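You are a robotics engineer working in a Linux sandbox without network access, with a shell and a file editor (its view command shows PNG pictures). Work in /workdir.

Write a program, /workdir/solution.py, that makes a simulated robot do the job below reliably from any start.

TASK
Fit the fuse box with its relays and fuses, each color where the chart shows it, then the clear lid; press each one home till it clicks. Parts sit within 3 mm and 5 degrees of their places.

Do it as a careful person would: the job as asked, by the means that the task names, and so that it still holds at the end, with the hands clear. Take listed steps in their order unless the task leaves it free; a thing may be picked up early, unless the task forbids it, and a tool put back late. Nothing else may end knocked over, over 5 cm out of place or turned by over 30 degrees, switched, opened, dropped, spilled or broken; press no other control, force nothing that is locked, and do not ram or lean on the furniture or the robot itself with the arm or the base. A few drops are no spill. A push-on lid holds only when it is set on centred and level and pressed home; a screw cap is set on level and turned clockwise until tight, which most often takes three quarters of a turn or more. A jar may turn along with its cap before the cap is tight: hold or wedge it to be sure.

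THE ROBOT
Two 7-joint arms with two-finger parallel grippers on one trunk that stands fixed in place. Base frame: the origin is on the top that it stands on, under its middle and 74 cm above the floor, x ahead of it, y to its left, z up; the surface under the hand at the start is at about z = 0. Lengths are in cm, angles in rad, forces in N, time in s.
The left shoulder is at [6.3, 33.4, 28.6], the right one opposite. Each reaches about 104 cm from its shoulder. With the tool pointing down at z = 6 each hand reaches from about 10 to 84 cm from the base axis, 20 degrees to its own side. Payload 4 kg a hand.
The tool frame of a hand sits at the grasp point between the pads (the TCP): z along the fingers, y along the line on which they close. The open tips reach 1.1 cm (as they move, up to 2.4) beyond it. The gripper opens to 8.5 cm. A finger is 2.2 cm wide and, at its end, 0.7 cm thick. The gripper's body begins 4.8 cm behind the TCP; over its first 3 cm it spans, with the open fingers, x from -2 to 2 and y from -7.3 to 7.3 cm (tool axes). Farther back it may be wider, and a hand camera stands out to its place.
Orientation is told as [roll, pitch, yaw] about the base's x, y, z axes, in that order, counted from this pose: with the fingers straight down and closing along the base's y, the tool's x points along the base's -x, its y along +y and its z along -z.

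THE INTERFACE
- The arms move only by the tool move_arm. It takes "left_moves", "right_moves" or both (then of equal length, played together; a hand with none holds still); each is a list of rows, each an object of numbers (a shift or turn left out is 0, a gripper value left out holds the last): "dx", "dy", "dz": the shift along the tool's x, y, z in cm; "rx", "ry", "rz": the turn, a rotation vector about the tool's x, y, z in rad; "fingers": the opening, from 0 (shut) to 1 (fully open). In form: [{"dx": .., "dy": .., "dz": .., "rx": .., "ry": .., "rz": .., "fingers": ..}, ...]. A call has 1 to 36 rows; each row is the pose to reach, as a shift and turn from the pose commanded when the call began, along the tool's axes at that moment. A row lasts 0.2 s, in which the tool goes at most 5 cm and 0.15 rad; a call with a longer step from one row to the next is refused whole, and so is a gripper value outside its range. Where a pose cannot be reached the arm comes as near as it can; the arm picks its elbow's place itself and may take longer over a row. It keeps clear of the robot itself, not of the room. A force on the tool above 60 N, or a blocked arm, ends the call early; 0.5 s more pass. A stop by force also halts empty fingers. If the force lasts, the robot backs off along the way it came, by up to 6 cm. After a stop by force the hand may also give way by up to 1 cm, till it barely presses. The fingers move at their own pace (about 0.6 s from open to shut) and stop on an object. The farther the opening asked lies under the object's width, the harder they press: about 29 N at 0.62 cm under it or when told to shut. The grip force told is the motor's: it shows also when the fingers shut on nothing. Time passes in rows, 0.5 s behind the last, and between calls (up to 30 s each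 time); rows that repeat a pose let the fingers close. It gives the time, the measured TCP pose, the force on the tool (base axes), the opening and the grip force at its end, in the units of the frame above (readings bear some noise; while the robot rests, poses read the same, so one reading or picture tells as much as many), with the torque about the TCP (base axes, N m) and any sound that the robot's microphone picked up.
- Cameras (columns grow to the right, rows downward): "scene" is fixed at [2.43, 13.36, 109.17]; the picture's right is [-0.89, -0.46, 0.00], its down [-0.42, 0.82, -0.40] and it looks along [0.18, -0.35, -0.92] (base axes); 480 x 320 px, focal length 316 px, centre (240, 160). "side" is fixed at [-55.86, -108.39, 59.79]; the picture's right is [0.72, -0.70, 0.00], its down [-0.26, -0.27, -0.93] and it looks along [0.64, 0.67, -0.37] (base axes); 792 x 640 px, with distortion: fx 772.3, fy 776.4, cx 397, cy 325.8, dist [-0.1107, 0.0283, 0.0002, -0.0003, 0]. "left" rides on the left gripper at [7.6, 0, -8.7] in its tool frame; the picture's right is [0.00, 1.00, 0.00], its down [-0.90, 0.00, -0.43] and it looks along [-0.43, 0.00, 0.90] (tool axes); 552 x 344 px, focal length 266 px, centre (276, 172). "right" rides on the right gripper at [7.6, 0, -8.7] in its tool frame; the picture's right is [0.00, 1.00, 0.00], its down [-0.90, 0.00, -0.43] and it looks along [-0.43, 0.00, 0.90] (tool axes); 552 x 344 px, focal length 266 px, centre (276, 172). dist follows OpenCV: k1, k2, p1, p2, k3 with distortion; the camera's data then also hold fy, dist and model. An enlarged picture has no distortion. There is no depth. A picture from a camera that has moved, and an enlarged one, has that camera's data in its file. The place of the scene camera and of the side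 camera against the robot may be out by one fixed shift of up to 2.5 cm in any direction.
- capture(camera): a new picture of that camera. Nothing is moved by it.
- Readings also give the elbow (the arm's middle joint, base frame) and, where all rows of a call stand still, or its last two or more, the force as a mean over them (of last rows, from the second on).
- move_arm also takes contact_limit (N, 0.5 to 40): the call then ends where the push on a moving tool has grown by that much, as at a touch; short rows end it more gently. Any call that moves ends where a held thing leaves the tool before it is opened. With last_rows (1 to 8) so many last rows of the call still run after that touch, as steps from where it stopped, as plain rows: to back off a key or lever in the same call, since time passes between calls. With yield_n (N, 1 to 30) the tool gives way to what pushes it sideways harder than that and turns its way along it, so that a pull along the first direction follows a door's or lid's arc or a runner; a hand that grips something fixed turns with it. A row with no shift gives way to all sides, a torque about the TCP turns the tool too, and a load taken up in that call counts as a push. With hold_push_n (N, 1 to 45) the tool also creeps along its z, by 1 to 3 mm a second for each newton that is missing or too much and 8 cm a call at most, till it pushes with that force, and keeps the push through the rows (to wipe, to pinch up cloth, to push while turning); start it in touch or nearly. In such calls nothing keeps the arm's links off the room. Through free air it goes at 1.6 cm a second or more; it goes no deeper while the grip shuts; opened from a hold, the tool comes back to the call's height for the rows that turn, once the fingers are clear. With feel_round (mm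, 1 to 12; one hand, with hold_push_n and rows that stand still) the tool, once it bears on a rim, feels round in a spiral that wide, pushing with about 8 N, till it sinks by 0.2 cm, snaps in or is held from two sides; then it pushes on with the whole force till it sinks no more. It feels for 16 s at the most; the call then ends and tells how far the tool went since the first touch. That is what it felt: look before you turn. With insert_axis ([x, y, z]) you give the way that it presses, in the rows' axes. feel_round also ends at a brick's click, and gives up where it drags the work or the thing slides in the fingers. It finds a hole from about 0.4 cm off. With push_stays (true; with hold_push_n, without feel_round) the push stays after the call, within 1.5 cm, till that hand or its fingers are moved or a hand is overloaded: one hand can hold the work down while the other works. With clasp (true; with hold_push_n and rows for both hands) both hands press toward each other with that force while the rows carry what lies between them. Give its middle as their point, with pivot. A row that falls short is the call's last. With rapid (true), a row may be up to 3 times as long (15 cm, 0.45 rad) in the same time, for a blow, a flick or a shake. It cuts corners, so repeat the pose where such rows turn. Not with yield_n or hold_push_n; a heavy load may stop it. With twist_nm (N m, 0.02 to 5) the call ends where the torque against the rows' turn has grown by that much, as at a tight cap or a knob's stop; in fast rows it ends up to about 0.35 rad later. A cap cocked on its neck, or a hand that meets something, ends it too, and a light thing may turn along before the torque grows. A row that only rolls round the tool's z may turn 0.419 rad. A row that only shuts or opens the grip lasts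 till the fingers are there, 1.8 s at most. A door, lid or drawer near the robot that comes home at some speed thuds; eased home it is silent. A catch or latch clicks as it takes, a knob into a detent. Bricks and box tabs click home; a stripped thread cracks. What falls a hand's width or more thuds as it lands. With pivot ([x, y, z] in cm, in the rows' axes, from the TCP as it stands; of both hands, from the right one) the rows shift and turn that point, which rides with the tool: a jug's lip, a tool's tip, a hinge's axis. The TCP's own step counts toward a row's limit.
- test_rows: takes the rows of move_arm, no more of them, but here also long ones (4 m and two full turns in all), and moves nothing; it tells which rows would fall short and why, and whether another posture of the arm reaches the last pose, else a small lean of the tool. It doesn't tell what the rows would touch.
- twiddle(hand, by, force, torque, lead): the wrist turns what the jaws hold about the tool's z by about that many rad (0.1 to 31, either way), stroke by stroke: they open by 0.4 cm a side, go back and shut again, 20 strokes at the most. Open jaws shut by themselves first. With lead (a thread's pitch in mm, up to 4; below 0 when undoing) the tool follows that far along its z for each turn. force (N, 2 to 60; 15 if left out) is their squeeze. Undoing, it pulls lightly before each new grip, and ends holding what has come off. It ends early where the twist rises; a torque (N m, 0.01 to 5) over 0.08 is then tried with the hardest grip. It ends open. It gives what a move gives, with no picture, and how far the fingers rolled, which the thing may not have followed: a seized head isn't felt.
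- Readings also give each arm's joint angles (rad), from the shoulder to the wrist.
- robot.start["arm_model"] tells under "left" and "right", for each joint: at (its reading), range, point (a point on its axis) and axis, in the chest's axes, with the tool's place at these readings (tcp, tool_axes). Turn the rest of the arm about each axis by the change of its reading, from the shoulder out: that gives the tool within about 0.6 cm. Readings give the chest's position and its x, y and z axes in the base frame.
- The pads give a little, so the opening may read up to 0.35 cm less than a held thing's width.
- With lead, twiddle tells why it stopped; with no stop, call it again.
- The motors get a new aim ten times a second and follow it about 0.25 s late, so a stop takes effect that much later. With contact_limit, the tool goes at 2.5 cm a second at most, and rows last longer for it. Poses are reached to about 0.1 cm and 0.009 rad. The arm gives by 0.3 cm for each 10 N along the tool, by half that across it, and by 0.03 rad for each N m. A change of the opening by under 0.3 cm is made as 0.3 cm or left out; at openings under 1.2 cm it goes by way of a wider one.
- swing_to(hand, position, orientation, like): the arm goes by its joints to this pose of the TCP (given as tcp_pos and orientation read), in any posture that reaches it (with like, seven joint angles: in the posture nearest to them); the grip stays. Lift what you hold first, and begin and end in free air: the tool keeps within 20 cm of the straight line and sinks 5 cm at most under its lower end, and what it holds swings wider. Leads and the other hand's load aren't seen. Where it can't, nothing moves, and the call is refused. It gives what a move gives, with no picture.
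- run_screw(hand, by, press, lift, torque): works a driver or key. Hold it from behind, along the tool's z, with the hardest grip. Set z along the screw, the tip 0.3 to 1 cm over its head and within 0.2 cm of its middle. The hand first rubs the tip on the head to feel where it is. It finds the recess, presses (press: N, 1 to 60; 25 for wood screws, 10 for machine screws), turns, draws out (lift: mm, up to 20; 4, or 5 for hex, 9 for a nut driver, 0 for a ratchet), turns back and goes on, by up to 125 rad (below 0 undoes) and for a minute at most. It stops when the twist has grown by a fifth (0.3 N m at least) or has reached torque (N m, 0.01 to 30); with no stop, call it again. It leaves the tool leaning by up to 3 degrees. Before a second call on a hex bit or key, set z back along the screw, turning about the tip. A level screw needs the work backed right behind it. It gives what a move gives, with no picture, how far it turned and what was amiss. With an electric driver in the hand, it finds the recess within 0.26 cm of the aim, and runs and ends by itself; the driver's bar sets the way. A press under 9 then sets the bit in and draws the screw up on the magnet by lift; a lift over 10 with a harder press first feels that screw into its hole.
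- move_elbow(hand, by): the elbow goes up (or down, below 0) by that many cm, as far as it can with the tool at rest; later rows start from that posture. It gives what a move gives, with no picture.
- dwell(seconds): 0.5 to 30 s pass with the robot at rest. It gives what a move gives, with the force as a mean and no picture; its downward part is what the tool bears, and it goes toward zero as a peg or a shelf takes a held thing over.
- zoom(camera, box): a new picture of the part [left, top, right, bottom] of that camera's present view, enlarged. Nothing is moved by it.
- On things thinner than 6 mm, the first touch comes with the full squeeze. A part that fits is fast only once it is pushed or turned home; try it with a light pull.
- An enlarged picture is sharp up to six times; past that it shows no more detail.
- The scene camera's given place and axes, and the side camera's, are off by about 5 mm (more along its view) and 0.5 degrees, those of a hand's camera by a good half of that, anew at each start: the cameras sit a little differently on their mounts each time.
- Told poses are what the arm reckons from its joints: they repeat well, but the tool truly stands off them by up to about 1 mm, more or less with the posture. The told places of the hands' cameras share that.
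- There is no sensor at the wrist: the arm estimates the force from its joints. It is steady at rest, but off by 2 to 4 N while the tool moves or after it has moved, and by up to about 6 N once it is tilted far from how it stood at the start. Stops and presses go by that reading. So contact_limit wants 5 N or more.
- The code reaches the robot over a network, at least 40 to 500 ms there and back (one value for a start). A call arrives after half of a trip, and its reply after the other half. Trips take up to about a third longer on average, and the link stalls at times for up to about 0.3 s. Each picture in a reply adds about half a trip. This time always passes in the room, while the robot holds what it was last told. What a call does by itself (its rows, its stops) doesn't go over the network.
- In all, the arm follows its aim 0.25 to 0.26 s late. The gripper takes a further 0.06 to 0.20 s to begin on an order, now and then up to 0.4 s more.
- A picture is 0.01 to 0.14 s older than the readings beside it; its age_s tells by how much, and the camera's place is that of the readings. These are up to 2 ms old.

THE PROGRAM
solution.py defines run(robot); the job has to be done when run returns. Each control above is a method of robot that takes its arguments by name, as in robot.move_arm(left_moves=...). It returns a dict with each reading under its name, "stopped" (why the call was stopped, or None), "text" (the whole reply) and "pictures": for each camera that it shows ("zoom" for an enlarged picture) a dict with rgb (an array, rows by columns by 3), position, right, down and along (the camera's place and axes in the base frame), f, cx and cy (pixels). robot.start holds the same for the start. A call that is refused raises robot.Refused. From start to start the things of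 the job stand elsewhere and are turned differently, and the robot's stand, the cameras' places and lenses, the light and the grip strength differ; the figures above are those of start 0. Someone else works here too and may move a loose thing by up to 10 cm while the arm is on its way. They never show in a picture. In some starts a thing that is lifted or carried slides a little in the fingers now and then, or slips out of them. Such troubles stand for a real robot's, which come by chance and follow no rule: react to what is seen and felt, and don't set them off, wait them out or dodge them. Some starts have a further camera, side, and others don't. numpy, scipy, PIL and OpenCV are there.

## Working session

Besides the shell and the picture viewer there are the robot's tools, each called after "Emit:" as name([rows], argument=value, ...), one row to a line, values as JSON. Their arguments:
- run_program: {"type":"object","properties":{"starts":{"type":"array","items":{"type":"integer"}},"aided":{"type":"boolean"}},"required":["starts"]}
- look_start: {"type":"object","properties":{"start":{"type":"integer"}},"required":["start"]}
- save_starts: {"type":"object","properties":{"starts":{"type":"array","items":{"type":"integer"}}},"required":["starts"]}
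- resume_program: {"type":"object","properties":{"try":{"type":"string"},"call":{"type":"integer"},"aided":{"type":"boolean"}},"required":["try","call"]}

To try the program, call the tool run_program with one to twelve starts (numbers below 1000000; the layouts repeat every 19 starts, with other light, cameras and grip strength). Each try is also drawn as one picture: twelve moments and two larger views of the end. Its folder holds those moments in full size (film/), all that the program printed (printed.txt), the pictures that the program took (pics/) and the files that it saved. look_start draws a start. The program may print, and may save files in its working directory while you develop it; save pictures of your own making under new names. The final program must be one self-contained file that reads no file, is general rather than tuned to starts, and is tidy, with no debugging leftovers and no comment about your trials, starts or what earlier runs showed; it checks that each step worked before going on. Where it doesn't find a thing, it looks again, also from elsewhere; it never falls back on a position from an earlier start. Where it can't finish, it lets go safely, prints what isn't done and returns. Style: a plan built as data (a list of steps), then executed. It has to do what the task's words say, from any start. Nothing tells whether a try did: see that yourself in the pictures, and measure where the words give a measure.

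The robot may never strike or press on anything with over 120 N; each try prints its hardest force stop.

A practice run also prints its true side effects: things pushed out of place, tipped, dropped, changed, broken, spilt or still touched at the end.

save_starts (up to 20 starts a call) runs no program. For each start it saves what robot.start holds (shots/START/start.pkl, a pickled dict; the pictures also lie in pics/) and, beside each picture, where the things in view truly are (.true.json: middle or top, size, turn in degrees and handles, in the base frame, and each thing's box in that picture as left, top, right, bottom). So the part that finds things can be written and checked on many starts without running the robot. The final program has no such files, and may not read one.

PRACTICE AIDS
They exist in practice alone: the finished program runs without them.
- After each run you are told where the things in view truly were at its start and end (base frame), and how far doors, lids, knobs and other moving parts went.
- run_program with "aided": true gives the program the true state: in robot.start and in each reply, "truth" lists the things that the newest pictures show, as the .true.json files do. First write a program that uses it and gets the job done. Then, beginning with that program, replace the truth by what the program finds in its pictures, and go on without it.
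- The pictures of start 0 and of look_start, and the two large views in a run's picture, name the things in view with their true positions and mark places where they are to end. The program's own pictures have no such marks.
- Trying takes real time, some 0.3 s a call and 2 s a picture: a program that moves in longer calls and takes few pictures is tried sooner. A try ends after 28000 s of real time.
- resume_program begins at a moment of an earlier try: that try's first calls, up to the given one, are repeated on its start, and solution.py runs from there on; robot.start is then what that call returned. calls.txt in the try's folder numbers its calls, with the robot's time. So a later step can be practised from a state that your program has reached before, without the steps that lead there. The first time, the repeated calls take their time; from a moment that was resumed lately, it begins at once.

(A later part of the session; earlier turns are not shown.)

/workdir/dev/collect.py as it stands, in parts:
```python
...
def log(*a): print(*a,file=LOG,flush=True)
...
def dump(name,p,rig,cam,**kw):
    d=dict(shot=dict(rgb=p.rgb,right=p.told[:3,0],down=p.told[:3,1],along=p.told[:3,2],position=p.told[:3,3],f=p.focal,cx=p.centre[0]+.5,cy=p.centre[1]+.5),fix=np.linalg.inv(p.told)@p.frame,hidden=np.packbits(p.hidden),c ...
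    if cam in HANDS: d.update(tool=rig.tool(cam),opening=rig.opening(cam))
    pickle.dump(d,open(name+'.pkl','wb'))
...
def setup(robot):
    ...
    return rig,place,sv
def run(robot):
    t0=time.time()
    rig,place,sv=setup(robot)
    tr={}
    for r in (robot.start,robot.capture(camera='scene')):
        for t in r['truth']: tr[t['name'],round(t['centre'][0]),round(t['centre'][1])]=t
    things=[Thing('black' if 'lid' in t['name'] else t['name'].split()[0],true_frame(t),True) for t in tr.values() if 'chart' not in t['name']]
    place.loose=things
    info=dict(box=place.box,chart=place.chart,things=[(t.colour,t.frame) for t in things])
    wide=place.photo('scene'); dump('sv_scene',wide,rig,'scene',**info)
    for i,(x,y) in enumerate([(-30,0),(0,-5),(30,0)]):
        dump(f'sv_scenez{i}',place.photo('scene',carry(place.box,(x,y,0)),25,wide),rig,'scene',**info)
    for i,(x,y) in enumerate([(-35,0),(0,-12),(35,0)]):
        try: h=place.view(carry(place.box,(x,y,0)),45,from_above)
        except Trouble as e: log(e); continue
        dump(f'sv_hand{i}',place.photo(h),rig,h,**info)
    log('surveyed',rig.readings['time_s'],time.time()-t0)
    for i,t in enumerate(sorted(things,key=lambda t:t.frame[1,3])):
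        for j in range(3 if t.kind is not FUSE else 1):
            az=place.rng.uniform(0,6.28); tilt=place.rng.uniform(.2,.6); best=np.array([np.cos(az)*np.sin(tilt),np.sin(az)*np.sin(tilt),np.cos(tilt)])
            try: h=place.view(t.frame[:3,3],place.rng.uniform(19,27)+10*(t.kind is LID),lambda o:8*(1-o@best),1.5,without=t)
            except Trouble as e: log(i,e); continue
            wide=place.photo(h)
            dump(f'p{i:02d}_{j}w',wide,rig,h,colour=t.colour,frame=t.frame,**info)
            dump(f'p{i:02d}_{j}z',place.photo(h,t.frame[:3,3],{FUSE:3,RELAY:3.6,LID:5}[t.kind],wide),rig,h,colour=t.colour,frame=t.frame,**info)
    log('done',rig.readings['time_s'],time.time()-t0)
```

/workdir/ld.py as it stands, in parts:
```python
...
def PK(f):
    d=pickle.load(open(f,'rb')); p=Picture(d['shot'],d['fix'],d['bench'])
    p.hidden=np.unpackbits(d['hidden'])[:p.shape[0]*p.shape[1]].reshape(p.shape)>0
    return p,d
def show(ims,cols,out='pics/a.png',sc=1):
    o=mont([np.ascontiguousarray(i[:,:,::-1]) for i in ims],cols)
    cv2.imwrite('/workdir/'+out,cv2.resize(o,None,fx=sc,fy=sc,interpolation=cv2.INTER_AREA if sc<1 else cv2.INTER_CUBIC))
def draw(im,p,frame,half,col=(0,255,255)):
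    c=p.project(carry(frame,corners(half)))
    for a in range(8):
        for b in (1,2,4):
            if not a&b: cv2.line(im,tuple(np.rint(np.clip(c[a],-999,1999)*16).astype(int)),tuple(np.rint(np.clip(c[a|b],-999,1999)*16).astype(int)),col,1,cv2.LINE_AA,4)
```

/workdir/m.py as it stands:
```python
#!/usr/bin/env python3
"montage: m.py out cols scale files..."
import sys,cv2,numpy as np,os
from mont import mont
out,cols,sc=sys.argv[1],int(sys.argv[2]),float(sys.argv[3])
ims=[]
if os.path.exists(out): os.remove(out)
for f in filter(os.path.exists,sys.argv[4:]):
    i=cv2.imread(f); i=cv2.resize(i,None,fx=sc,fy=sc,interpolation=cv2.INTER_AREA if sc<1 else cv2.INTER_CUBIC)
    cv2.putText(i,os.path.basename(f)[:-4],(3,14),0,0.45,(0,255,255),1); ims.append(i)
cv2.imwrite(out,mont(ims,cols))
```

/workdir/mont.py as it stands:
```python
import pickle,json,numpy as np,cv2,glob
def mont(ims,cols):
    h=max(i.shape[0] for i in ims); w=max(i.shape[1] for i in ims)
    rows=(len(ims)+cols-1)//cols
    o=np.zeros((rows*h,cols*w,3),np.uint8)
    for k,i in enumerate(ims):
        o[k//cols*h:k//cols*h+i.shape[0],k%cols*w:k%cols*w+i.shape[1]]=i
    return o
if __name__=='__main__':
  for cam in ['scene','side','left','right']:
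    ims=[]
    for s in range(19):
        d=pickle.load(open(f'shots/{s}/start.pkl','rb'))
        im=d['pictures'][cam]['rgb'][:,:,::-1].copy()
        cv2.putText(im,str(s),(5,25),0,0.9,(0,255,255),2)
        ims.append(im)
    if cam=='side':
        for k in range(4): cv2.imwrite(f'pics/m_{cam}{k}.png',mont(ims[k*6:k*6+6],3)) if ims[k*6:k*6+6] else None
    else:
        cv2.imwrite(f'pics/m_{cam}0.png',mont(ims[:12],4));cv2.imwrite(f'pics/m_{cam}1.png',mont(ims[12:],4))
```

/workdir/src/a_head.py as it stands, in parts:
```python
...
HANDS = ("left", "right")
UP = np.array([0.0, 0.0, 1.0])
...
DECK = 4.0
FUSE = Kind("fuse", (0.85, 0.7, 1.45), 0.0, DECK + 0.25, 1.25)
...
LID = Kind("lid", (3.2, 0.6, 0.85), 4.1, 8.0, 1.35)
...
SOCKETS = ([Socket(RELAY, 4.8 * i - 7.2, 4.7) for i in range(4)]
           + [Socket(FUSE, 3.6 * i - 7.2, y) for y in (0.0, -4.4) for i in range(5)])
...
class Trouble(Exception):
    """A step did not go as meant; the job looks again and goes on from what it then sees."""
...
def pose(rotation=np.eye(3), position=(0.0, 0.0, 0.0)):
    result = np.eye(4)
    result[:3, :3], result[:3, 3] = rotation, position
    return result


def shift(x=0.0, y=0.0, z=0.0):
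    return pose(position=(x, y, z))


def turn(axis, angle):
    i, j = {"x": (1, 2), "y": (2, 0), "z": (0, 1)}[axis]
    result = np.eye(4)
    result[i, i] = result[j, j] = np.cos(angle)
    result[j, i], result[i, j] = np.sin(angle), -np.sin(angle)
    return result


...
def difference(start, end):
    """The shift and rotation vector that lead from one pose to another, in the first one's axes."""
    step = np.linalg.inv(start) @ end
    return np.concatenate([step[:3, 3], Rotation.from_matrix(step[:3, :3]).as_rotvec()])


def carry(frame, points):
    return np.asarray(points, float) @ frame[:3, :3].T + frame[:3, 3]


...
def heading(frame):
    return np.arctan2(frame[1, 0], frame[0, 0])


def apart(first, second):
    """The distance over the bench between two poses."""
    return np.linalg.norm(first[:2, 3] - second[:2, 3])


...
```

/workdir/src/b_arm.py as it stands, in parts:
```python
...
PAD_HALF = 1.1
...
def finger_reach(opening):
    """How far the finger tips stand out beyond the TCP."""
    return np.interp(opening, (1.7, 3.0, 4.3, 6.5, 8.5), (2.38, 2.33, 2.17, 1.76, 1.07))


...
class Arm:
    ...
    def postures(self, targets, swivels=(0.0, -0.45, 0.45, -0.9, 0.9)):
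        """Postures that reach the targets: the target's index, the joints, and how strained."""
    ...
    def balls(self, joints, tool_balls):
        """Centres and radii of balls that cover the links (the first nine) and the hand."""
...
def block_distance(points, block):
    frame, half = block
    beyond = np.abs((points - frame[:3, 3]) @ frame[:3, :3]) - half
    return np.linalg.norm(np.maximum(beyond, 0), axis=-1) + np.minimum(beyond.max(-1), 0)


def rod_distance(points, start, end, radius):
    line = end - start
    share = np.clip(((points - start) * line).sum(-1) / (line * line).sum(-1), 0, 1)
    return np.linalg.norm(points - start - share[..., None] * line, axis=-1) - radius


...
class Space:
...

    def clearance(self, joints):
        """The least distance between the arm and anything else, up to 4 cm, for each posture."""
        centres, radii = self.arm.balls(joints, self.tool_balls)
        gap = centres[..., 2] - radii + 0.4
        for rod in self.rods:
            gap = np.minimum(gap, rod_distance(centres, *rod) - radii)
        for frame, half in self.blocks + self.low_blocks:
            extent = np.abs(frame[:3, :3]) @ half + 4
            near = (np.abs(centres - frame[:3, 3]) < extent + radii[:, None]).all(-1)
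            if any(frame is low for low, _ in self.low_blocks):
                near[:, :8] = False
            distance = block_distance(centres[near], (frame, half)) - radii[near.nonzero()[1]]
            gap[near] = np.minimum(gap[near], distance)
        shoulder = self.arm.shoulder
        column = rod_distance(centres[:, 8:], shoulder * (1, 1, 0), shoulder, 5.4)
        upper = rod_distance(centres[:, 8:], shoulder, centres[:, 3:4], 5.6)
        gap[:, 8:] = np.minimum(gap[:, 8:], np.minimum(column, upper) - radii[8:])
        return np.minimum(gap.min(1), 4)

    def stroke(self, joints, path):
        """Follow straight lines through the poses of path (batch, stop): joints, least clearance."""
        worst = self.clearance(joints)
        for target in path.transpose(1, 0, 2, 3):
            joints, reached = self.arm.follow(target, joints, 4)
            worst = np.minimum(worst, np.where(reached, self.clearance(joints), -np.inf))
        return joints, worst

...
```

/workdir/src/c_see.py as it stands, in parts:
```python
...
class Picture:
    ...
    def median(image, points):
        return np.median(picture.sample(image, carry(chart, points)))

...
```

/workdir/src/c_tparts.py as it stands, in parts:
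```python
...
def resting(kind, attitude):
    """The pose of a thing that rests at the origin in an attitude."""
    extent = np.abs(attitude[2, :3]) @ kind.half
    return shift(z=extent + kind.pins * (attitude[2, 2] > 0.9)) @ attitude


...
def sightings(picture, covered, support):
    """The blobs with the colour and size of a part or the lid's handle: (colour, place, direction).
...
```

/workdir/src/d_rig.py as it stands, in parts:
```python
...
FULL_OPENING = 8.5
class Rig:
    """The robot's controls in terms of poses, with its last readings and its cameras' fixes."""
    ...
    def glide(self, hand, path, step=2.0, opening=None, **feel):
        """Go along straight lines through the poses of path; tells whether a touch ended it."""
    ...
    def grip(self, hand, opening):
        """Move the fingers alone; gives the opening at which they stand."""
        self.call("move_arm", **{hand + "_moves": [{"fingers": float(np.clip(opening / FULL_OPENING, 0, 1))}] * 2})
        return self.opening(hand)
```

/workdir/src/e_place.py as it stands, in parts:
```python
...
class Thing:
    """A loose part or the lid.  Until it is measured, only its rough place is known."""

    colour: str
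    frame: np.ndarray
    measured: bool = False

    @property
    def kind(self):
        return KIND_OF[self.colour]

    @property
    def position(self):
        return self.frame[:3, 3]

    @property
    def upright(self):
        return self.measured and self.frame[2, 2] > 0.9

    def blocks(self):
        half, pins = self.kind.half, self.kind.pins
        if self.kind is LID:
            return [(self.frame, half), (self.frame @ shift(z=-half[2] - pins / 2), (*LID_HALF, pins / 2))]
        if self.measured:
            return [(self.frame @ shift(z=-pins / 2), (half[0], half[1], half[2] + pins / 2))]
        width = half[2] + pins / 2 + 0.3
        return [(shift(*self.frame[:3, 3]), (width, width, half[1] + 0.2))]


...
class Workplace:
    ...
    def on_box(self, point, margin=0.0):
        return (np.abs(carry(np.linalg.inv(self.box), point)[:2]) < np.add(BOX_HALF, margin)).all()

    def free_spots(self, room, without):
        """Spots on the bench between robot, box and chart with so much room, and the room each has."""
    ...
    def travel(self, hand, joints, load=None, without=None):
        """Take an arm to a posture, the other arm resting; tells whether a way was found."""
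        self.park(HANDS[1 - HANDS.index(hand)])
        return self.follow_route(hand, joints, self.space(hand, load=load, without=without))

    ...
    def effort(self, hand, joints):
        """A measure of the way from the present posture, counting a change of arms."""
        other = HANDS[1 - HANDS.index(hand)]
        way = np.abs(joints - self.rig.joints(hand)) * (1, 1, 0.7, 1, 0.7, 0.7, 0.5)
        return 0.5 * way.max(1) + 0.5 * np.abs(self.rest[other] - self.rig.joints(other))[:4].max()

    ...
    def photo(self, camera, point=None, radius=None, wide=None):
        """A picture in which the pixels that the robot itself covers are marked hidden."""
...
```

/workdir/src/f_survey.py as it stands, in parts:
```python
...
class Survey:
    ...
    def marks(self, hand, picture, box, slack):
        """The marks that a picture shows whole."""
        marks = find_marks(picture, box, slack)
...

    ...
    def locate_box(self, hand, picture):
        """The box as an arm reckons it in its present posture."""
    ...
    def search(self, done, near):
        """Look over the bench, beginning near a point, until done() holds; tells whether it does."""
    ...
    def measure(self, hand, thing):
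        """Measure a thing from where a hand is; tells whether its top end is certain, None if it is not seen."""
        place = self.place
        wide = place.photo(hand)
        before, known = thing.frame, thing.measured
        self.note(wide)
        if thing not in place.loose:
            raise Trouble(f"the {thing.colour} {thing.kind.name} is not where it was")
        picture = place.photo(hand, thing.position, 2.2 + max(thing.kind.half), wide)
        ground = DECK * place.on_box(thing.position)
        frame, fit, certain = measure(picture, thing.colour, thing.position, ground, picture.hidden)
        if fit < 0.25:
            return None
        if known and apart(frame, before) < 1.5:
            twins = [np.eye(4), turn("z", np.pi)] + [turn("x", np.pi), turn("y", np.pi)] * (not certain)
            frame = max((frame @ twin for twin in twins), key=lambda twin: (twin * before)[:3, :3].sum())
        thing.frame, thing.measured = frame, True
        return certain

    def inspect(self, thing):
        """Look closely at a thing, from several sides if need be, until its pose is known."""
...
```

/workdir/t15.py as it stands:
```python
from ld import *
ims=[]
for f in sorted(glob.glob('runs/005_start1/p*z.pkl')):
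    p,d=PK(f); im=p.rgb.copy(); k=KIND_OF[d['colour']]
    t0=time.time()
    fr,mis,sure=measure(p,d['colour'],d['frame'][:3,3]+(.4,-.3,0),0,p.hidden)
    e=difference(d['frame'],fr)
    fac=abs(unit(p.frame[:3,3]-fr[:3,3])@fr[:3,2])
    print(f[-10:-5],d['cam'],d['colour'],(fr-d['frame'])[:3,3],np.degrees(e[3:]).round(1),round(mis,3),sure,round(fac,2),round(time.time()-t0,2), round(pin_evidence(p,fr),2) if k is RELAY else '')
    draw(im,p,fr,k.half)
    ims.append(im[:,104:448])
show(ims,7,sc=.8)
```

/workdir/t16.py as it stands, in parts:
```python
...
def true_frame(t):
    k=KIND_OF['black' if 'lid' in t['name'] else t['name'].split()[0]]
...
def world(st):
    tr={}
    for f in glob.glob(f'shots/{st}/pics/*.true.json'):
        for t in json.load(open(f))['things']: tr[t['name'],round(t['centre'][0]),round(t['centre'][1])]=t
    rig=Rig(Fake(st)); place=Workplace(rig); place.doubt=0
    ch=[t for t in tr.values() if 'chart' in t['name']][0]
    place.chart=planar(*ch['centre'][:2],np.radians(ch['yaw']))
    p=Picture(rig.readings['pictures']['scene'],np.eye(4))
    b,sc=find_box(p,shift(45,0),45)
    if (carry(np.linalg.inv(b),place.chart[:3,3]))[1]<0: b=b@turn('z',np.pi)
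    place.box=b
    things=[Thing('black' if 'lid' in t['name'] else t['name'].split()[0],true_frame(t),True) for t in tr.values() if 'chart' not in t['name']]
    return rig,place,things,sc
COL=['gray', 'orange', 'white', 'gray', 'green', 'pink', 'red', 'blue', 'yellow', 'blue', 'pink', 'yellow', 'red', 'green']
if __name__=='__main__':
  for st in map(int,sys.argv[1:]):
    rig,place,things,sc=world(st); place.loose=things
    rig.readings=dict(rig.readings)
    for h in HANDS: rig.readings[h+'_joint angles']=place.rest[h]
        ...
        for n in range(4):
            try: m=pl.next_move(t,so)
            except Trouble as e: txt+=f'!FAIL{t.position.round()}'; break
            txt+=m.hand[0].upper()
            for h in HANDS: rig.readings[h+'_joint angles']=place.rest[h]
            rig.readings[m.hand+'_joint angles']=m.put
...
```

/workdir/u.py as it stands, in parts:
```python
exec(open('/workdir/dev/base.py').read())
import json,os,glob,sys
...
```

```bash
cd /workdir && python3 - <<'E'
s=open('src/b_arm.py').read()
a=s.index('    def clearance(self, joints):'); b=s.index('    def stroke(')
s=s[:a]+'''    def gaps(self, centres, radii, links=0):
        """How far balls are from all else; the first few are the links, which pass over low blocks."""
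        gap = centres[..., 2] - radii + np.where(radii < 1, 0.4, -0.2)
        for rod in self.rods:
            gap = np.minimum(gap, rod_distance(centres, *rod) - radii)
        for first, blocks in ((0, self.blocks), (links, self.low_blocks)):
            for frame, half in blocks:
                extent = np.abs(frame[:3, :3]) @ half + 4
                near = (np.abs(centres - frame[:3, 3]) < extent + radii[:, None]).all(-1)
                near[:, :first] = False
                distance = block_distance(centres[near], (frame, half)) - radii[near.nonzero()[1]]
                gap[near] = np.minimum(gap[near], distance)
        return gap

    def room_for_hand(self, tools):
        centres = self.tool_balls[:, :3] @ tools[:, :3, :3].transpose(0, 2, 1) + tools[:, None, :3, 3]
        return self.gaps(centres, self.tool_balls[:, 3]).min(1)

    def clearance(self, joints):
        """The least distance between the arm and anything else, up to 4 cm, for each posture."""
        centres, radii = self.arm.balls(joints, self.tool_balls)
        gap = self.gaps(centres, radii, 8)
        shoulder = self.arm.shoulder
        column = rod_distance(centres[:, 8:], shoulder * (1, 1, 0), shoulder, 5.4)
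        upper = rod_distance(centres[:, 8:], shoulder, centres[:, 3:4], 5.6)
        gap[:, 8:] = np.minimum(gap[:, 8:], np.minimum(column, upper) - radii[8:])
        return np.minimum(gap.min(1), 4)

'''+s[b:]
open('src/b_arm.py','w').write(s)
E
cat > src/g_plan.py <<'E'
# ---------------------------------------------------------------------------- planning a move

# A way to hold a thing: the tool's pose, the thing's pose in the tool, its width, the opening before.
Grasp = namedtuple("Grasp", "tool held width opening cost")
# Take a thing with a grasp, coming from one posture; set it at a goal, coming from another.
Move = namedtuple("Move", "cost hand grasp take goal put")
STAND_OFF = 7.5
RELEASE_GAP = 0.7
ON_ANY_SIDE = [ON_WIDE_SIDE @ turn("z", quarter * np.pi / 2) for quarter in range(4)]


def grasps(thing, axes, slants, skews=(0.0,), offsets=((0.0, 0.0),), gap=1.2):
    """Grasps that close along the level ones of a thing's axes; axes and slants map to their costs.

    A slant above zero has the camera on the upper side; a skew turns the thing as the fingers
    shut; an offset moves the pads along the thing and up.
    """
    kind, frame = thing.kind, thing.frame
    up = int(np.abs(frame[2, :3]).argmax())
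    top, bottom = frame[2, 3] + kind.half[up], frame[2, 3] - kind.half[up]
    found = []
    for axis, sign, slant, (along, higher) in itertools.product(set(axes) - {up}, (1, -1), slants, offsets):
        across, pins = sign * frame[:3, axis], kind.pins * (axis == 2)
        width, length = 2 * kind.half[axis] + pins, 2 * kind.half[3 - up - axis]
        ahead = 0.45 * abs(np.sin(slant))
        if abs(slant) > 0.6:
            ahead = min(ahead, max(length / 2, 0.7) - 0.25 - PAD_HALF * np.cos(slant))
        height = max(top - kind.grip, bottom + 0.2 + PAD_HALF * abs(np.sin(slant)))
        level = pose(np.column_stack([np.cross(UP, across), across, -UP]),
                     (*carry(frame, (0, 0, -pins / 2))[:2], height + higher * kind.half[up]))
        tool = shift(ahead * np.sign(slant) + along) @ turn("y", slant) @ shift(z=-finger_reach(width))
        held = np.linalg.inv(level @ tool) @ frame
        for skew in skews:
            opening = round(width * np.cos(skew) + min(length, 3.4) * abs(np.sin(skew)) + gap, 1)
            cost = axes[axis] + slants[slant] + 3 * abs(skew) + abs(along) + 2 * higher
            found.append(Grasp(level @ turn("z", skew) @ tool, held, width, min(opening, FULL_OPENING), cost))
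    return found


def top_grasps(thing):
    return grasps(thing, {1: 0} if thing.kind is LID else {0: 0, 1: 0.2}, {0.0: 0})


def slanted_grasps(thing):
    """Grasps from the side of a lying part's top end, which allow a quarter turn to upright."""
    found = grasps(thing, {0: 0, 1: 0}, {0.87: 0, 0.97: 0.4, 0.78: 0.4, -0.72: 1.5})
    return [grasp for grasp in found if grasp.held[2, 2] < 0]


def any_grasps(thing, cramped):
    """Grasps good enough to carry a thing elsewhere; with many more where it lies cramped."""
    axes = {0: 2, 1: 0} if thing.kind is LID else {0: 0, 1: 0, 2: 0.7}
    slants = np.arange(-0.8, 1.15, 0.1) if cramped else (0, 0.25, 0.5, 0.75, 0.9, -0.25, -0.5, -0.75)
    slants = {slant: 1.5 * abs(slant) + (slant < -0.01) for slant in slants}
    if not cramped:
        return grasps(thing, axes, slants)
    offsets = list(itertools.product((0.0, 0.6, -0.6), (0.0, 0.35)))
    return grasps(thing, axes, slants, (0.0, 0.2, -0.2, 0.4, -0.4, 0.6, -0.6), offsets, 0.7)


def approach(tools, kind):
    """The poses by which the hand comes to each of some poses: along its fingers, then straight down."""
    raised = shift(z=1.5 + kind.pins) @ tools
    return np.stack([raised @ shift(z=-STAND_OFF), raised @ shift(z=-STAND_OFF / 2), raised, tools], -3)


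class Planner:
    """Finds moves that bring a thing nearer to being fitted."""

    def __init__(self, place):
        self.place, self.rig = place, place.rig

    def entries(self, hand, tools, costs, kind, space, way):
        """Cheapest first: (cost, index, posture) from which a hand gets to one of some poses."""
        roomy = np.flatnonzero(space.room_for_hand(tools) > 0.1)
        paths = approach(tools[roomy], kind)
        index, joints, strain = self.rig.arms[hand].postures(paths[:, 0])
        totals = costs[roomy][index] + strain + way(joints)
        order = np.argsort(totals)
        for start in range(0, len(order), 100):
            some = order[start:start + 100]
            clear = space.stroke(joints[some], paths[index[some], 1:])[1]
            for i in some[clear > 0.1]:
                yield totals[i], roomy[index[i]], joints[i]

    def takes(self, thing, options, without):
        """The best few (cost, hand, grasp, posture) for taking a thing."""
        found = []
        for hand, opening in itertools.product(HANDS, {grasp.opening for grasp in options}):
            some = [grasp for grasp in options if grasp.opening == opening]
            tools, costs = np.array([grasp.tool for grasp in some]), np.array([grasp.cost for grasp in some])
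            space, best = self.place.space(hand, opening, without=without), {}
            for cost, i, joints in self.entries(hand, tools, costs, thing.kind, space,
                                                lambda joints: self.place.effort(hand, joints)):
                best.setdefault(i, (cost, hand, some[i], joints))
                if len(best) > 5:
                    break
            found += best.values()
        return sorted(found, key=lambda take: take[0])[:24]

    def puts(self, hand, grasp, start, thing, goals, costs, without):
        """Cheapest first: (cost, goal, posture) for setting a held thing at one of some goals."""
        tools = goals @ np.linalg.inv(grasp.held)
        load = None if self.place.on_box(goals[0, :3, 3]) else (thing.kind, grasp.held)
        space = self.place.space(hand, grasp.width + RELEASE_GAP, load, without)
        for cost, i, joints in self.entries(hand, tools, costs, thing.kind, space,
                                            lambda joints: 0.4 * np.abs(joints - start).max(1)):
            yield cost, goals[i], joints

    def move(self, thing, options, goals, costs, good=None, without=None):
        """The cheapest move of a thing to one of some goals that good(thing there) accepts."""
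        without, moves, verdicts = without or thing, [], {}
        for cost, hand, grasp, take in self.takes(thing, options, without):
            if moves and cost + costs.min() > min(move.cost for move in moves) - 0.3:
                break
            allowed = len(verdicts) + 30
            for more, goal, put in self.puts(hand, grasp, take, thing, goals, costs, without):
                key = goal.tobytes()
                if key not in verdicts:
                    verdicts[key] = good is None or good(Thing(thing.colour, goal, True))
                if verdicts[key]:
                    moves.append(Move(cost + more, hand, grasp, take, goal, put))
                if verdicts[key] or len(verdicts) > allowed:
                    break
        return min(moves, key=lambda move: move.cost, default=None)

    def bench_goals(self, thing, attitudes, avoid=None):
        """Poses at free spots, near the box and handy for the arms, with their costs."""
        room = 14.0 if thing.kind is LID else 3.5
        spots, gaps = self.place.free_spots(room, thing)
        spans = np.array([np.linalg.norm(spots[:, :2] - arm.shoulder[:2], axis=1) for arm in self.rig.arms.values()])
        costs = (np.linalg.norm(spots - self.place.box[:3, 3], axis=1) / 40
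                 + np.linalg.norm(spots - thing.position, axis=1) / 80
                 + np.maximum(0, room + 5 - gaps) / 4 + np.maximum(0, np.abs(spans - 48).min(0) - 8) / 5)
        if avoid is not None:
            costs += np.maximum(0, room + 18 - np.linalg.norm(spots - avoid, axis=1))
        chosen = []
        for i in np.argsort(costs):
            if len(chosen) < 16 and all(np.linalg.norm(spots[i] - spots[j]) > 5 for j in chosen):
                chosen.append(i)
        if not chosen:
            raise Trouble("the bench has no free spot")
        turns = [turn("z", yaw) @ resting(thing.kind, attitude)
                 for attitude in attitudes for yaw in np.arange(0, 6.2, np.pi / 6)]
        return np.array([shift(*spots[i]) @ t for i in chosen for t in turns]), np.repeat(costs[chosen], len(turns))

    def seat(self, thing, socket, without=None):
        """The move from standing upright into the socket, best with the print the right way round."""
        home = self.place.box @ shift(socket.x, socket.y, socket.kind.seat)
        return self.move(thing, top_grasps(thing), np.array([home, home @ turn("z", np.pi)]),
                         np.array([0, 0 if thing.kind is LID else 6.0]), without=without)

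    def relocate(self, thing, good=None, avoid=None):
        """A move to a free spot on the bench."""
        goals = self.bench_goals(thing, [np.eye(4)] if thing.upright else ON_ANY_SIDE, avoid)
        return (self.move(thing, any_grasps(thing, False), *goals, good)
                or self.move(thing, any_grasps(thing, True), *goals, good))

    def next_move(self, thing, socket):
        """The next move of a thing on its way to its socket, or None."""
        def seats(there):
            return self.seat(there, socket, thing) is not None

        def stands(there):
            return there.frame[2, 1] * thing.frame[2, 1] > -0.5 and len(self.takes(there, slanted_grasps(there), thing))

        if thing.upright:
            return self.seat(thing, socket) or self.relocate(thing, seats)
        if abs(thing.frame[2, 2]) < 0.5:
            move = self.move(thing, slanted_grasps(thing), *self.bench_goals(thing, [np.eye(4)]), seats)
            return move or self.relocate(thing, stands)
        return self.relocate(thing, stands)
E
python3 - <<'E'
s=open('/workdir/t16.py').read()
s=s.replace('''    place.box=b
''','''    place.box=b
    tmp=[Thing('black' if 'lid' in t['name'] else t['name'].split()[0],true_frame(t),True) for t in tr.values() if 'chart' not in t['name']]
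    seen=sightings(p,np.zeros(p.shape,bool),lambda q:0); d=[]
    for t in tmp:
        c=[s for s in seen if s[0]==t.colour and np.linalg.norm(s[1][:2]-t.position[:2])<4 and t.kind is FUSE]
        if c and np.linalg.norm(t.position-place.box[:3,3])<35: d.append(t.position[:2]-c[0][1][:2])
    place.box=shift(*np.median(d,0))@b
''').replace('''            try: m=pl.next_move(t,so)
            except Trouble as e: txt+=f'!FAIL{t.position.round()}'; break
''','''            m=pl.next_move(t,so)
            if m is None: txt+=f'!FAIL{t.position.round()}'; break
            if abs(np.linalg.inv(m.grasp.tool)@t.frame-m.grasp.held).max()>.01: txt+='s'
''')
open('/workdir/t16.py','w').write(s)
E
(python3 t16.py 0 1 2 3 4 5 6 7 8 > o1.txt 2>&1 &) ; python3 t16.py 9 10 11 12 13 14 15 16 17 18 > o2.txt 2>&1; while pgrep -f t16.py >/dev/null; do sleep 2; done; cat o1.txt o2.txt
```

```text
0 [ 29.   -7.5 -91.1] 0.91 RRR LRL RRL LLL LR RRR RRL RRL LLL RRR LLL RL LLL LLL L 7.7
1 [ 23.8  -7.8 -88.9] 0.9 RLR LLR LR RLR RR RL LLL RRR LLR RR RL LLL LLL RL L 9.8
2 [ 18.8  17.1 -90.8] 0.92 RRR RRR RLR RLR LR RLR RLR RLR RRR RRRR RRR RR sRRR LLR LR 27.1
3 [ 52.8   6.8 179.2] 0.83 RLL LRR LL LLL RR RR RR RRR RLL LLL LLL RR RRR RR RR 7.9
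4 [ 28.6  26.  -86.3] 0.56 LL LR RRR LLR RRR RR RLR RR RRR LR RLR RRR RR RR L 8.4
5 [ 52.4   6.3 178.5] 0.89 LL LLL RLL LLL LL LL LL LL LL LRR LRR RR RLL green:missing RR 6.9
6 [ 23.6   2.3 -89.3] 0.84 RRR RRL RLR RRR LLL LLL sLLL LL RL RRL LL LLL LLL LLL L 7.7
7 [ 23.2  -7.8 -91.8] 0.91 LRR RRR LL LRR RR RR RRR RR RLL RR RR LLL LLL LLL L 7.5
8 [ 52.    6.4 179.3] 0.87 LLR RLL LLL LLL LR RR RRR LL LRR RR LL LL LL LL LR 7.0
9 [  51.5    6.3 -176.1] 0.83 LLL LL LLL LLL LLL LL LL LL LLL LL LL LL LLL LRR RR 6.9
10 [ 52.6   6.5 178.5] 0.84 LLL LL LLL LRR RRR LL LLL LL LLL RLL LLL LLL RR RR RR 7.2
11 [  51.7    6.6 -177.5] 0.8 LLL LLL LLL LLL LRR RRR RLL LRR RR RLL LRR LL RLL RRR LR 8.7
12 [ 52.3   6.2 178.9] 0.88 RLL LL LLL LLL RR RR RR LRR RR RRR RLL RRR RR RR RR 6.2
13 [ 28.4  -7.2 -89.3] 0.85 RR RRR LR RLR RR RLR LLR LLR LR LR RR RL RR RRR R 9.0
14 [ 52.6   6.3 177.5] 0.81 LLL LLL LLL LL LL LL LL LL LLL LRR RLL LLL LL RR LR 7.3
15 [ 28.6  15.9 -87.5] 0.86 RRR RRR LLR LRL LRR RLL LRL LL LL LLR RR LR RRR RRR L 9.0
16 [ 23.5  -7.4 -93.2] 0.86 RLR RR RLL LL LLL LLL RR LLL RLL LR RLR RRR LL LLL L 9.4
17 [ 28.5   2.8 -90.7] 0.87 RRR RLL LL LLL LL LRL RLR RR RRR RR RL LL LL RL L 6.6
18 [ 28.6   6.2 -88.2] 0.88 LR LL RRR LR LLL LRR RLL LLL LLL LLL LLL LL LRR RL L 8.1
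```

```bash
cd /workdir && python3 - <<'E'
s=open('src/g_plan.py').read()
s=s.replace("return there.frame[2, 1] * thing.frame[2, 1] > -0.5 and len(self.takes(there, slanted_grasps(there), thing))","return len(self.takes(there, slanted_grasps(there), thing)) > 0")
open('src/g_plan.py','w').write(s)
E
cat > src/h_work.py <<'E'
# ---------------------------------------------------------------------------- handling

Load = namedtuple("Load", "hand thing grasp opening")


class Worker:
    """Carries out moves: takes a thing, and sets it down or presses it home."""

    def __init__(self, survey):
        self.survey, self.place, self.rig = survey, survey.place, survey.rig
        self.load = None
        self.way_out = None

    def back_out(self):
        """Leave the bench or the box by the way that the hand came."""
        if self.way_out:
            hand, path = self.way_out
            self.way_out = None
            self.rig.glide(hand, path)

    def take(self, thing, move):
        """Go to a thing, look once more, grip it and lift it."""
        rig, hand, grasp, planned = self.rig, move.hand, move.grasp, thing.frame
        rig.grip(hand, grasp.opening)
        if not self.place.travel(hand, move.take):
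            raise Trouble(f"the {hand} arm finds no way to the {thing}")
        if self.survey.measure(hand, thing) is None:
            raise Trouble(f"the {thing} is not to be made out")
        change = difference(planned, thing.frame)
        if np.linalg.norm(change[:3]) > 0.8 or np.linalg.norm(change[3:]) > 0.12:
            raise Trouble(f"the {thing} is not as it was")
        tool = thing.frame @ np.linalg.inv(planned) @ grasp.tool
        high, _, raised, _ = approach(tool, thing.kind)
        self.way_out = hand, [raised, high]
        rig.glide(hand, [raised])
        if rig.glide(hand, [tool], 0.4, contact_limit=8) and rig.tool(hand)[2, 3] > tool[2, 3] + 0.3:
            raise Trouble(f"the fingers met something above the {thing}")
        miss = difference(rig.tool(hand), tool)
        opening = rig.grip(hand, 0)
        if not -0.45 < opening - grasp.width < 0.25:
            rig.grip(hand, grasp.opening)
            raise Trouble(f"the fingers did not close on the {thing}")
        self.load = Load(hand, thing, grasp._replace(held=shift(miss[0], 0, miss[2]) @ grasp.held), opening)
        self.place.loose.remove(thing)
        self.back_out()

    def check_load(self):
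        if self.rig.opening(self.load.hand) < self.load.opening - 0.4:
            raise Trouble(f"the {self.load.thing} slipped out of the fingers")

    def carry_to(self, posture):
        hand, thing, grasp, _ = self.load
        self.check_load()
        if not self.place.travel(hand, posture, (thing.kind, grasp.held)):
            raise Trouble(f"the {hand} arm finds no way with the {thing}")
        self.check_load()

    def let_go(self, frame):
        """Open the fingers and record the thing as resting at a pose."""
        hand, thing, grasp, _ = self.load
        self.rig.grip(hand, grasp.width + RELEASE_GAP)
        self.load, thing.frame = None, frame
        self.place.loose.append(thing)

    def set_down(self, goal, posture):
        """Carry the held thing to a spot on the bench and lower it till it touches."""
        hand, thing, grasp, _ = self.load
        self.carry_to(posture)
        tool = goal @ np.linalg.inv(grasp.held)
        high, _, raised, _ = approach(tool, thing.kind)
        self.way_out = hand, [raised, high]
        self.rig.glide(hand, [raised, shift(z=1.0) @ tool])
        self.rig.glide(hand, [shift(z=-0.3) @ tool], 0.1, contact_limit=5)
        self.check_load()
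        self.let_go(goal)
        self.back_out()
E
python3 - <<'E'
s=open('/workdir/src/e_place.py').read()
s=s.replace('''    @property
    def kind(self):''','''    def __str__(self):
        return "lid" if self.kind is LID else f"{self.colour} {self.kind.name}"

    @property
    def kind(self):''')
open('/workdir/src/e_place.py','w').write(s)
s=open('/workdir/src/f_survey.py').read()
s=s.replace('{thing.colour} {thing.kind.name}','{thing}')
open('/workdir/src/f_survey.py','w').write(s)
s=open('/workdir/dev/collect.py').read()
open('/workdir/dev/base.py','w').write(s[:s.index('def run(robot)')])
E
cat > dev/exp1.py <<'E'
_call=Rig.call
def call(self,control,**a):
    r=_call(self,control,**a)
    if 'truth' in r: self.truth=r['truth']
    if control in('move_arm','swing_to'): self.last=r
    return r
Rig.call=call
_check=Rig.check
def check(self,hand,reply):
    m=difference(self.aim[hand],self.tool(hand)); R=self.aim[hand][:3,:3]
    log('   err',hand[0],R@m[:3],R@m[3:],reply[hand+'_contact_force'],reply['time_s'],reply['stopped'] or '')
    _check(self,hand,reply)
Rig.check=check
def terr(rig,thing):
    c=[t for t in rig.truth if thing.colour in t['name'] or (thing.kind is LID and 'lid' in t['name'])]
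    if not c: return None
    t=min(c,key=lambda t:np.linalg.norm(np.array(t['centre'])-thing.position))
    return (thing.frame-true_frame(t))[:3,3],np.degrees(difference(true_frame(t),thing.frame)[3:]).round(1),t['tilt']
def run(robot):
    t0=time.time()
    rig,place,sv=setup(robot)
    colours=['gray', 'orange', 'white', 'gray', 'green', 'pink', 'red', 'blue', 'yellow', 'blue', 'pink', 'yellow', 'red', 'green']
    need=Counter(colours+['black'])
    log(sv.search(lambda: not need-Counter(t.colour for t in place.loose),place.box[:3,3]),[(t.colour,t.position.round(1)) for t in place.loose])
    pl=Planner(place); w=Worker(sv); n=0
    for k in (0,4):
        so=SOCKETS[k]; thing=min((t for t in place.loose if t.colour==colours[k]),key=lambda t:apart(t.frame,place.box))
        for _ in range(4):
            sv.inspect(thing); log('inspected',thing,terr(rig,thing))
            m=pl.next_move(thing,so); log('move',m.hand,m.goal[:3,3],m.grasp.held[:3,2],m.cost)
            w.take(thing,m); log('taken',w.load.opening,rig.last['text'])
            hand=m.hand; held=w.load.grasp.held
            def inhand(tag):
                wide=place.photo(hand); fr=rig.tool(hand)@held
                dump(f'ih{k}_{tag}',place.photo(hand,fr[:3,3],3.2,wide),rig,hand,colour=thing.colour,frame=fr,truth=rig.truth)
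                dump(f'iw{k}_{tag}',wide,rig,hand,colour=thing.colour,frame=fr,truth=rig.truth)
                log('inhand',terr(rig,Thing(thing.colour,fr))); return wide
            n+=1; inhand(f'{n}a')
            if place.on_box(m.goal[:3,3]): break
            w.set_down(m.goal,m.put); log('set',rig.last['text'][:200])
        w.carry_to(m.put); wide=inhand('hover')
        pic=place.photo(hand,carry(place.box,(so.x*.6,so.y*.6,DECK)),8,wide); dump(f'hv{k}',pic,rig,hand,box=sv.boxes[hand])
        box=sv.locate_box(hand,pic); log('box',xyz(box),xyz(sv.boxes[hand]),len(sv.marks(hand,pic,box,.3)))
        goal=box@np.linalg.inv(place.box)@m.goal; tool=goal@np.linalg.inv(held)
        entry=DECK+so.kind.half[2]+so.kind.pins-so.kind.seat
        rig.glide(hand,[shift(z=entry+.5)@tool]); inhand('low')
        t=rig.glide(hand,[shift(z=-.6)@tool],.1,contact_limit=6)
        def depth(): return DECK-(carry(rig.tool(hand)@held,(0,0,-so.kind.half[2]-so.kind.pins))[2])
        log('touch',t,depth(),rig.last['text'])
        for i in range(30):
            r=rig.call('move_arm',**{hand+'_moves':[{'dz':.1}]*3}); log(i,round(depth(),2),r[hand+'_contact_force'],r[hand+'_width'],r['text'][-120:] if rig.clicked else ''); rig.clicked=False
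            if r[hand+'_contact_force'][2]>42: break
        log(r['text']); rig.aim[hand]=rig.tool(hand)
        rig.call('move_arm',**{hand+'_moves':[{'dz':-1.2}]*2}); rig.aim[hand]=rig.tool(hand)
        w.let_go(goal); rig.glide(hand,[shift(z=9)@tool]); place.photo(hand); log('end',[t for t in rig.truth if thing.colour in t['name']],box[:3,3],goal[:3,3])
        place.loose.remove(thing); place.fitted[so]=thing
    log('done',rig.readings['time_s'],time.time()-t0)
def xyz(T): return np.array([*T[:2,3],np.degrees(heading(T))]).round(2)
E
./mk dev/base.py dev/exp1.py
```

```text
(no output)
```

Emit:
run_program(starts=[1], aided=true)

```text
start 1: the program crashed; ended at 128 s after 57 calls; force stops 0; side effects: none; picture: runs/006_start1/film.png
truly, at the start (base frame, cm): green fuse middle [24.0, -48.6, 0.7], turned -20.0 degrees; pink fuse middle [2.3, -21.5, 0.7], turned -64.0 degrees; red fuse middle [28.9, -27.5, 0.7], turned 75.0 degrees; blue fuse middle [40.5, -47.6, 0.7], turned 118.0 degrees; yellow fuse middle [14.8, -20.4, 0.7], turned -116.0 degrees; blue fuse middle [32.8, -34.9, 0.7], turned 170.0 degrees; pink fuse middle [19.6, -36.4, 0.7], turned 43.0 degrees; yellow fuse middle [34.7, -10.6, 0.7], turned 177.0 degrees; red fuse middle [20.9, -41.7, 0.7], turned -61.0 degrees; green fuse middle [31.1, -54.9, 0.7], turned 69.0 degrees; gray relay middle [2.3, 17.6, 1.2], turned 20.0 degrees; orange relay middle [12.1, -15.2, 1.2], turned -30.0 degrees; white relay middle [17.0, 21.9, 1.2], turned 124.0 degrees; gray relay middle [7.1, 8.0, 1.2], turned -105.0 degrees; clear lid middle [39.6, 17.2, 2.9], turned -95.0 degrees; fuse chart middle [48.2, -17.8, 13.3], turned -93.0 degrees
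truly, at the end (base frame, cm): green fuse middle [24.0, -48.6, 0.7], turned -20.0 degrees; pink fuse middle [2.3, -21.5, 0.7], turned -64.0 degrees; red fuse middle [28.9, -27.5, 0.7], turned 75.0 degrees; blue fuse middle [40.5, -47.6, 0.7], turned 118.0 degrees; yellow fuse middle [14.8, -20.4, 0.7], turned -116.0 degrees; blue fuse middle [32.8, -34.9, 0.7], turned 170.0 degrees; pink fuse middle [19.6, -36.4, 0.7], turned 43.0 degrees; yellow fuse middle [34.7, -10.6, 0.7], turned 177.0 degrees; red fuse middle [20.9, -41.7, 0.7], turned -61.0 degrees; green fuse middle [31.1, -54.9, 0.7], turned 69.0 degrees; gray relay middle [2.3, 17.6, 1.2], turned 20.0 degrees; orange relay middle [12.1, -15.2, 1.2], turned -30.0 degrees; white relay middle [17.0, 21.9, 1.2], turned 124.0 degrees; gray relay middle [7.1, 8.0, 1.2], turned -105.0 degrees; clear lid middle [39.6, 17.2, 2.9], turned -95.0 degrees; fuse chart middle [48.2, -17.8, 13.3], turned -93.0 degrees
Traceback (most recent call last):
  File "solution.py", line 1568, in run
    sv.inspect(thing); log('inspected',thing,terr(rig,thing))
    ~~~~~~~~~~^^^^^^^
  File "solution.py", line 1258, in inspect
    raise Trouble(f"the {thing} is not to be made out")
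<run_path>.Trouble: the gray relay is not to be made out
```

```bash
cd /workdir && cat runs/006_start1/log.txt | cut -c1-900; ls runs/006_start1/pics/*.png | tail -12
```

```text
   err l [-0.01  0.05  0.01] [-0.002 -0.002 -0.   ] [0.1, 1.0, -0.1] 1.4 
   err r [-0.   -0.01 -0.02] [-0.002 -0.002 -0.   ] [-0.3, 0.1, 0.9] 2.4 
   err l [0.012 0.011 0.024] [-0.001 -0.003  0.003] [0.9, 1.0, 1.2] 8.8 
   err l [-0.001  0.061 -0.005] [-0.001 -0.004 -0.006] [2.1, 0.5, -0.1] 15.2 
   err r [-0.051 -0.005  0.01 ] [-0.002  0.002  0.002] [1.0, -0.2, 1.5] 18.8 
   err l [-0.005 -0.058 -0.024] [0.001 0.001 0.001] [0.8, 1.2, 1.2] 24.8 
   err l [-0.02  -0.007 -0.   ] [-0.002 -0.001 -0.   ] [0.7, -0.3, -0.2] 28.2 
   err l [ 0.047  0.01  -0.022] [-0.003 -0.003 -0.001] [0.2, 0.6, -0.2] 33.4 
   err l [ 0.017  0.004 -0.042] [ 0.001 -0.002  0.002] [0.0, 2.1, -0.9] 41.2 
   err l [-0.004 -0.011  0.038] [-0.003  0.002  0.003] [1.9, 0.6, -1.7] 48.9 
left [23.787 -7.898] -1.5635215714257515 [-0.001 -0.036 -0.568 -0.003  0.001 -0.001] 48.9
   err l [0.027 0.012 0.023] [ 0.     0.002 -0.002] [0.0, 0.3, 0.0] 56.7 
   err l [-0.031 -0.019 -0.045] [-0.003 -0.     0.001] [1.5, 0.5, -1.7] 62.8 
   err r [-0.056  0.054 -0.042] [-0.003  0.001  0.004] [0.1, -0.6, 1.8] 66.0 
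   err r [-0.027 -0.002 -0.   ] [-0.005  0.001 -0.002] [0.9, -0.6, 0.8] 69.0 
   err r [-0.015 -0.007 -0.032] [ 0.002 -0.002  0.002] [-0.3, -0.6, 1.1] 75.0 
   err r [-0.002 -0.031 -0.032] [0.001 0.003 0.002] [2.0, 0.6, 2.9] 82.6 
   err r [-0.024  0.006 -0.042] [-0.001 -0.004  0.001] [0.7, -1.9, 1.8] 90.3 
right [23.75  -8.104] -1.5676210356958264 [ 0.086 -0.216 -0.431 -0.006 -0.001 -0.003] 90.3
   err r [-0.006  0.019  0.064] [0.001 0.001 0.003] [0.8, -0.1, 1.7] 94.3 
   err r [0.014 0.037 0.044] [0.001 0.002 0.   ] [0.6, 0.5, 2.0] 96.7 
   err r [0.048 0.013 0.014] [0.003 0.002 0.   ] [-0.6, -0.3, 1.6] 99.0 
['gray', 'orange', 'white', 'gray', 'green', 'pink', 'red', 'blue', 'yellow', 'blue', 'pink', 'yellow', 'red', 'green'] [ 48.3   -17.843] -93.20759536058834
   err r [-0.021  0.045 -0.05 ] [0.002 0.005 0.003] [-0.3, -0.2, 0.1] 111.6 
scene [-0.457  0.685 -1.172 -0.004 -0.004 -0.005]
True [('red', array([ 29.2, -27.9,   0.8])), ('pink', array([  2.3, -21.6,   0.8])), ('yellow', array([ 14.8, -20.5,   0.8])), ('yellow', array([ 34.7, -11.2,   0.8])), ('orange', array([ 11.9, -15.7,   1.4])), ('gray', array([6.5, 8. , 1.4])), ('black', array([44.9,  9.2,  4.9])), ('black', array([39.4, 17.2,  4.9])), ('red', array([ 20.9, -41.7,   0.8])), ('pink', array([ 19.6, -36.5,   0.8])), ('blue', array([ 32.8, -35. ,   0.8])), ('green', array([ 24. , -48.6,   0.8])), ('gray', array([ 27.4, -14.9,   5.4])), ('gray', array([26.8, -9.8,  5.4])), ('gray', array([27.1, -5.4,  5.4])), ('white', array([17.3, 22.1,  1.4])), ('gray', array([ 2.3, 17.1,  1.4])), ('blue', array([ 40.5, -47.6,   0.8])), ('green', array([ 31.1, -54.9,   0.8]))]
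   err l [ 0.032  0.023 -0.018] [0.001 0.005 0.003] [1.2, 1.6, 0.8] 120.4 
   err l [-0.008 -0.033 -0.06 ] [0.003 0.001 0.002] [2.7, 1.1, -0.1] 125.6 
   err l [-0.032 -0.029  0.035] [-0.003  0.001  0.002] [2.1, 0.2, 0.8] 128.0 
runs/006_start1/pics/057_zoom.png
runs/006_start1/pics/058_zoom.png
runs/006_start1/pics/059_zoom.png
runs/006_start1/pics/060_zoom.png
runs/006_start1/pics/061_zoom.png
runs/006_start1/pics/062_zoom.png
runs/006_start1/pics/063_zoom.png
runs/006_start1/pics/064_zoom.png
runs/006_start1/pics/068_left.png
runs/006_start1/pics/069_zoom.png
runs/006_start1/pics/072_left.png
runs/006_start1/pics/073_zoom.png
```

```bash
cd /workdir && ls runs/006_start1/pics/*.png | wc -l; python3 m.py pics/a.png 4 1 runs/006_start1/pics/{053,054,055,056,057,058}_zoom.png runs/006_start1/pics/{068_left,069_zoom}.png
```

```text
37
```

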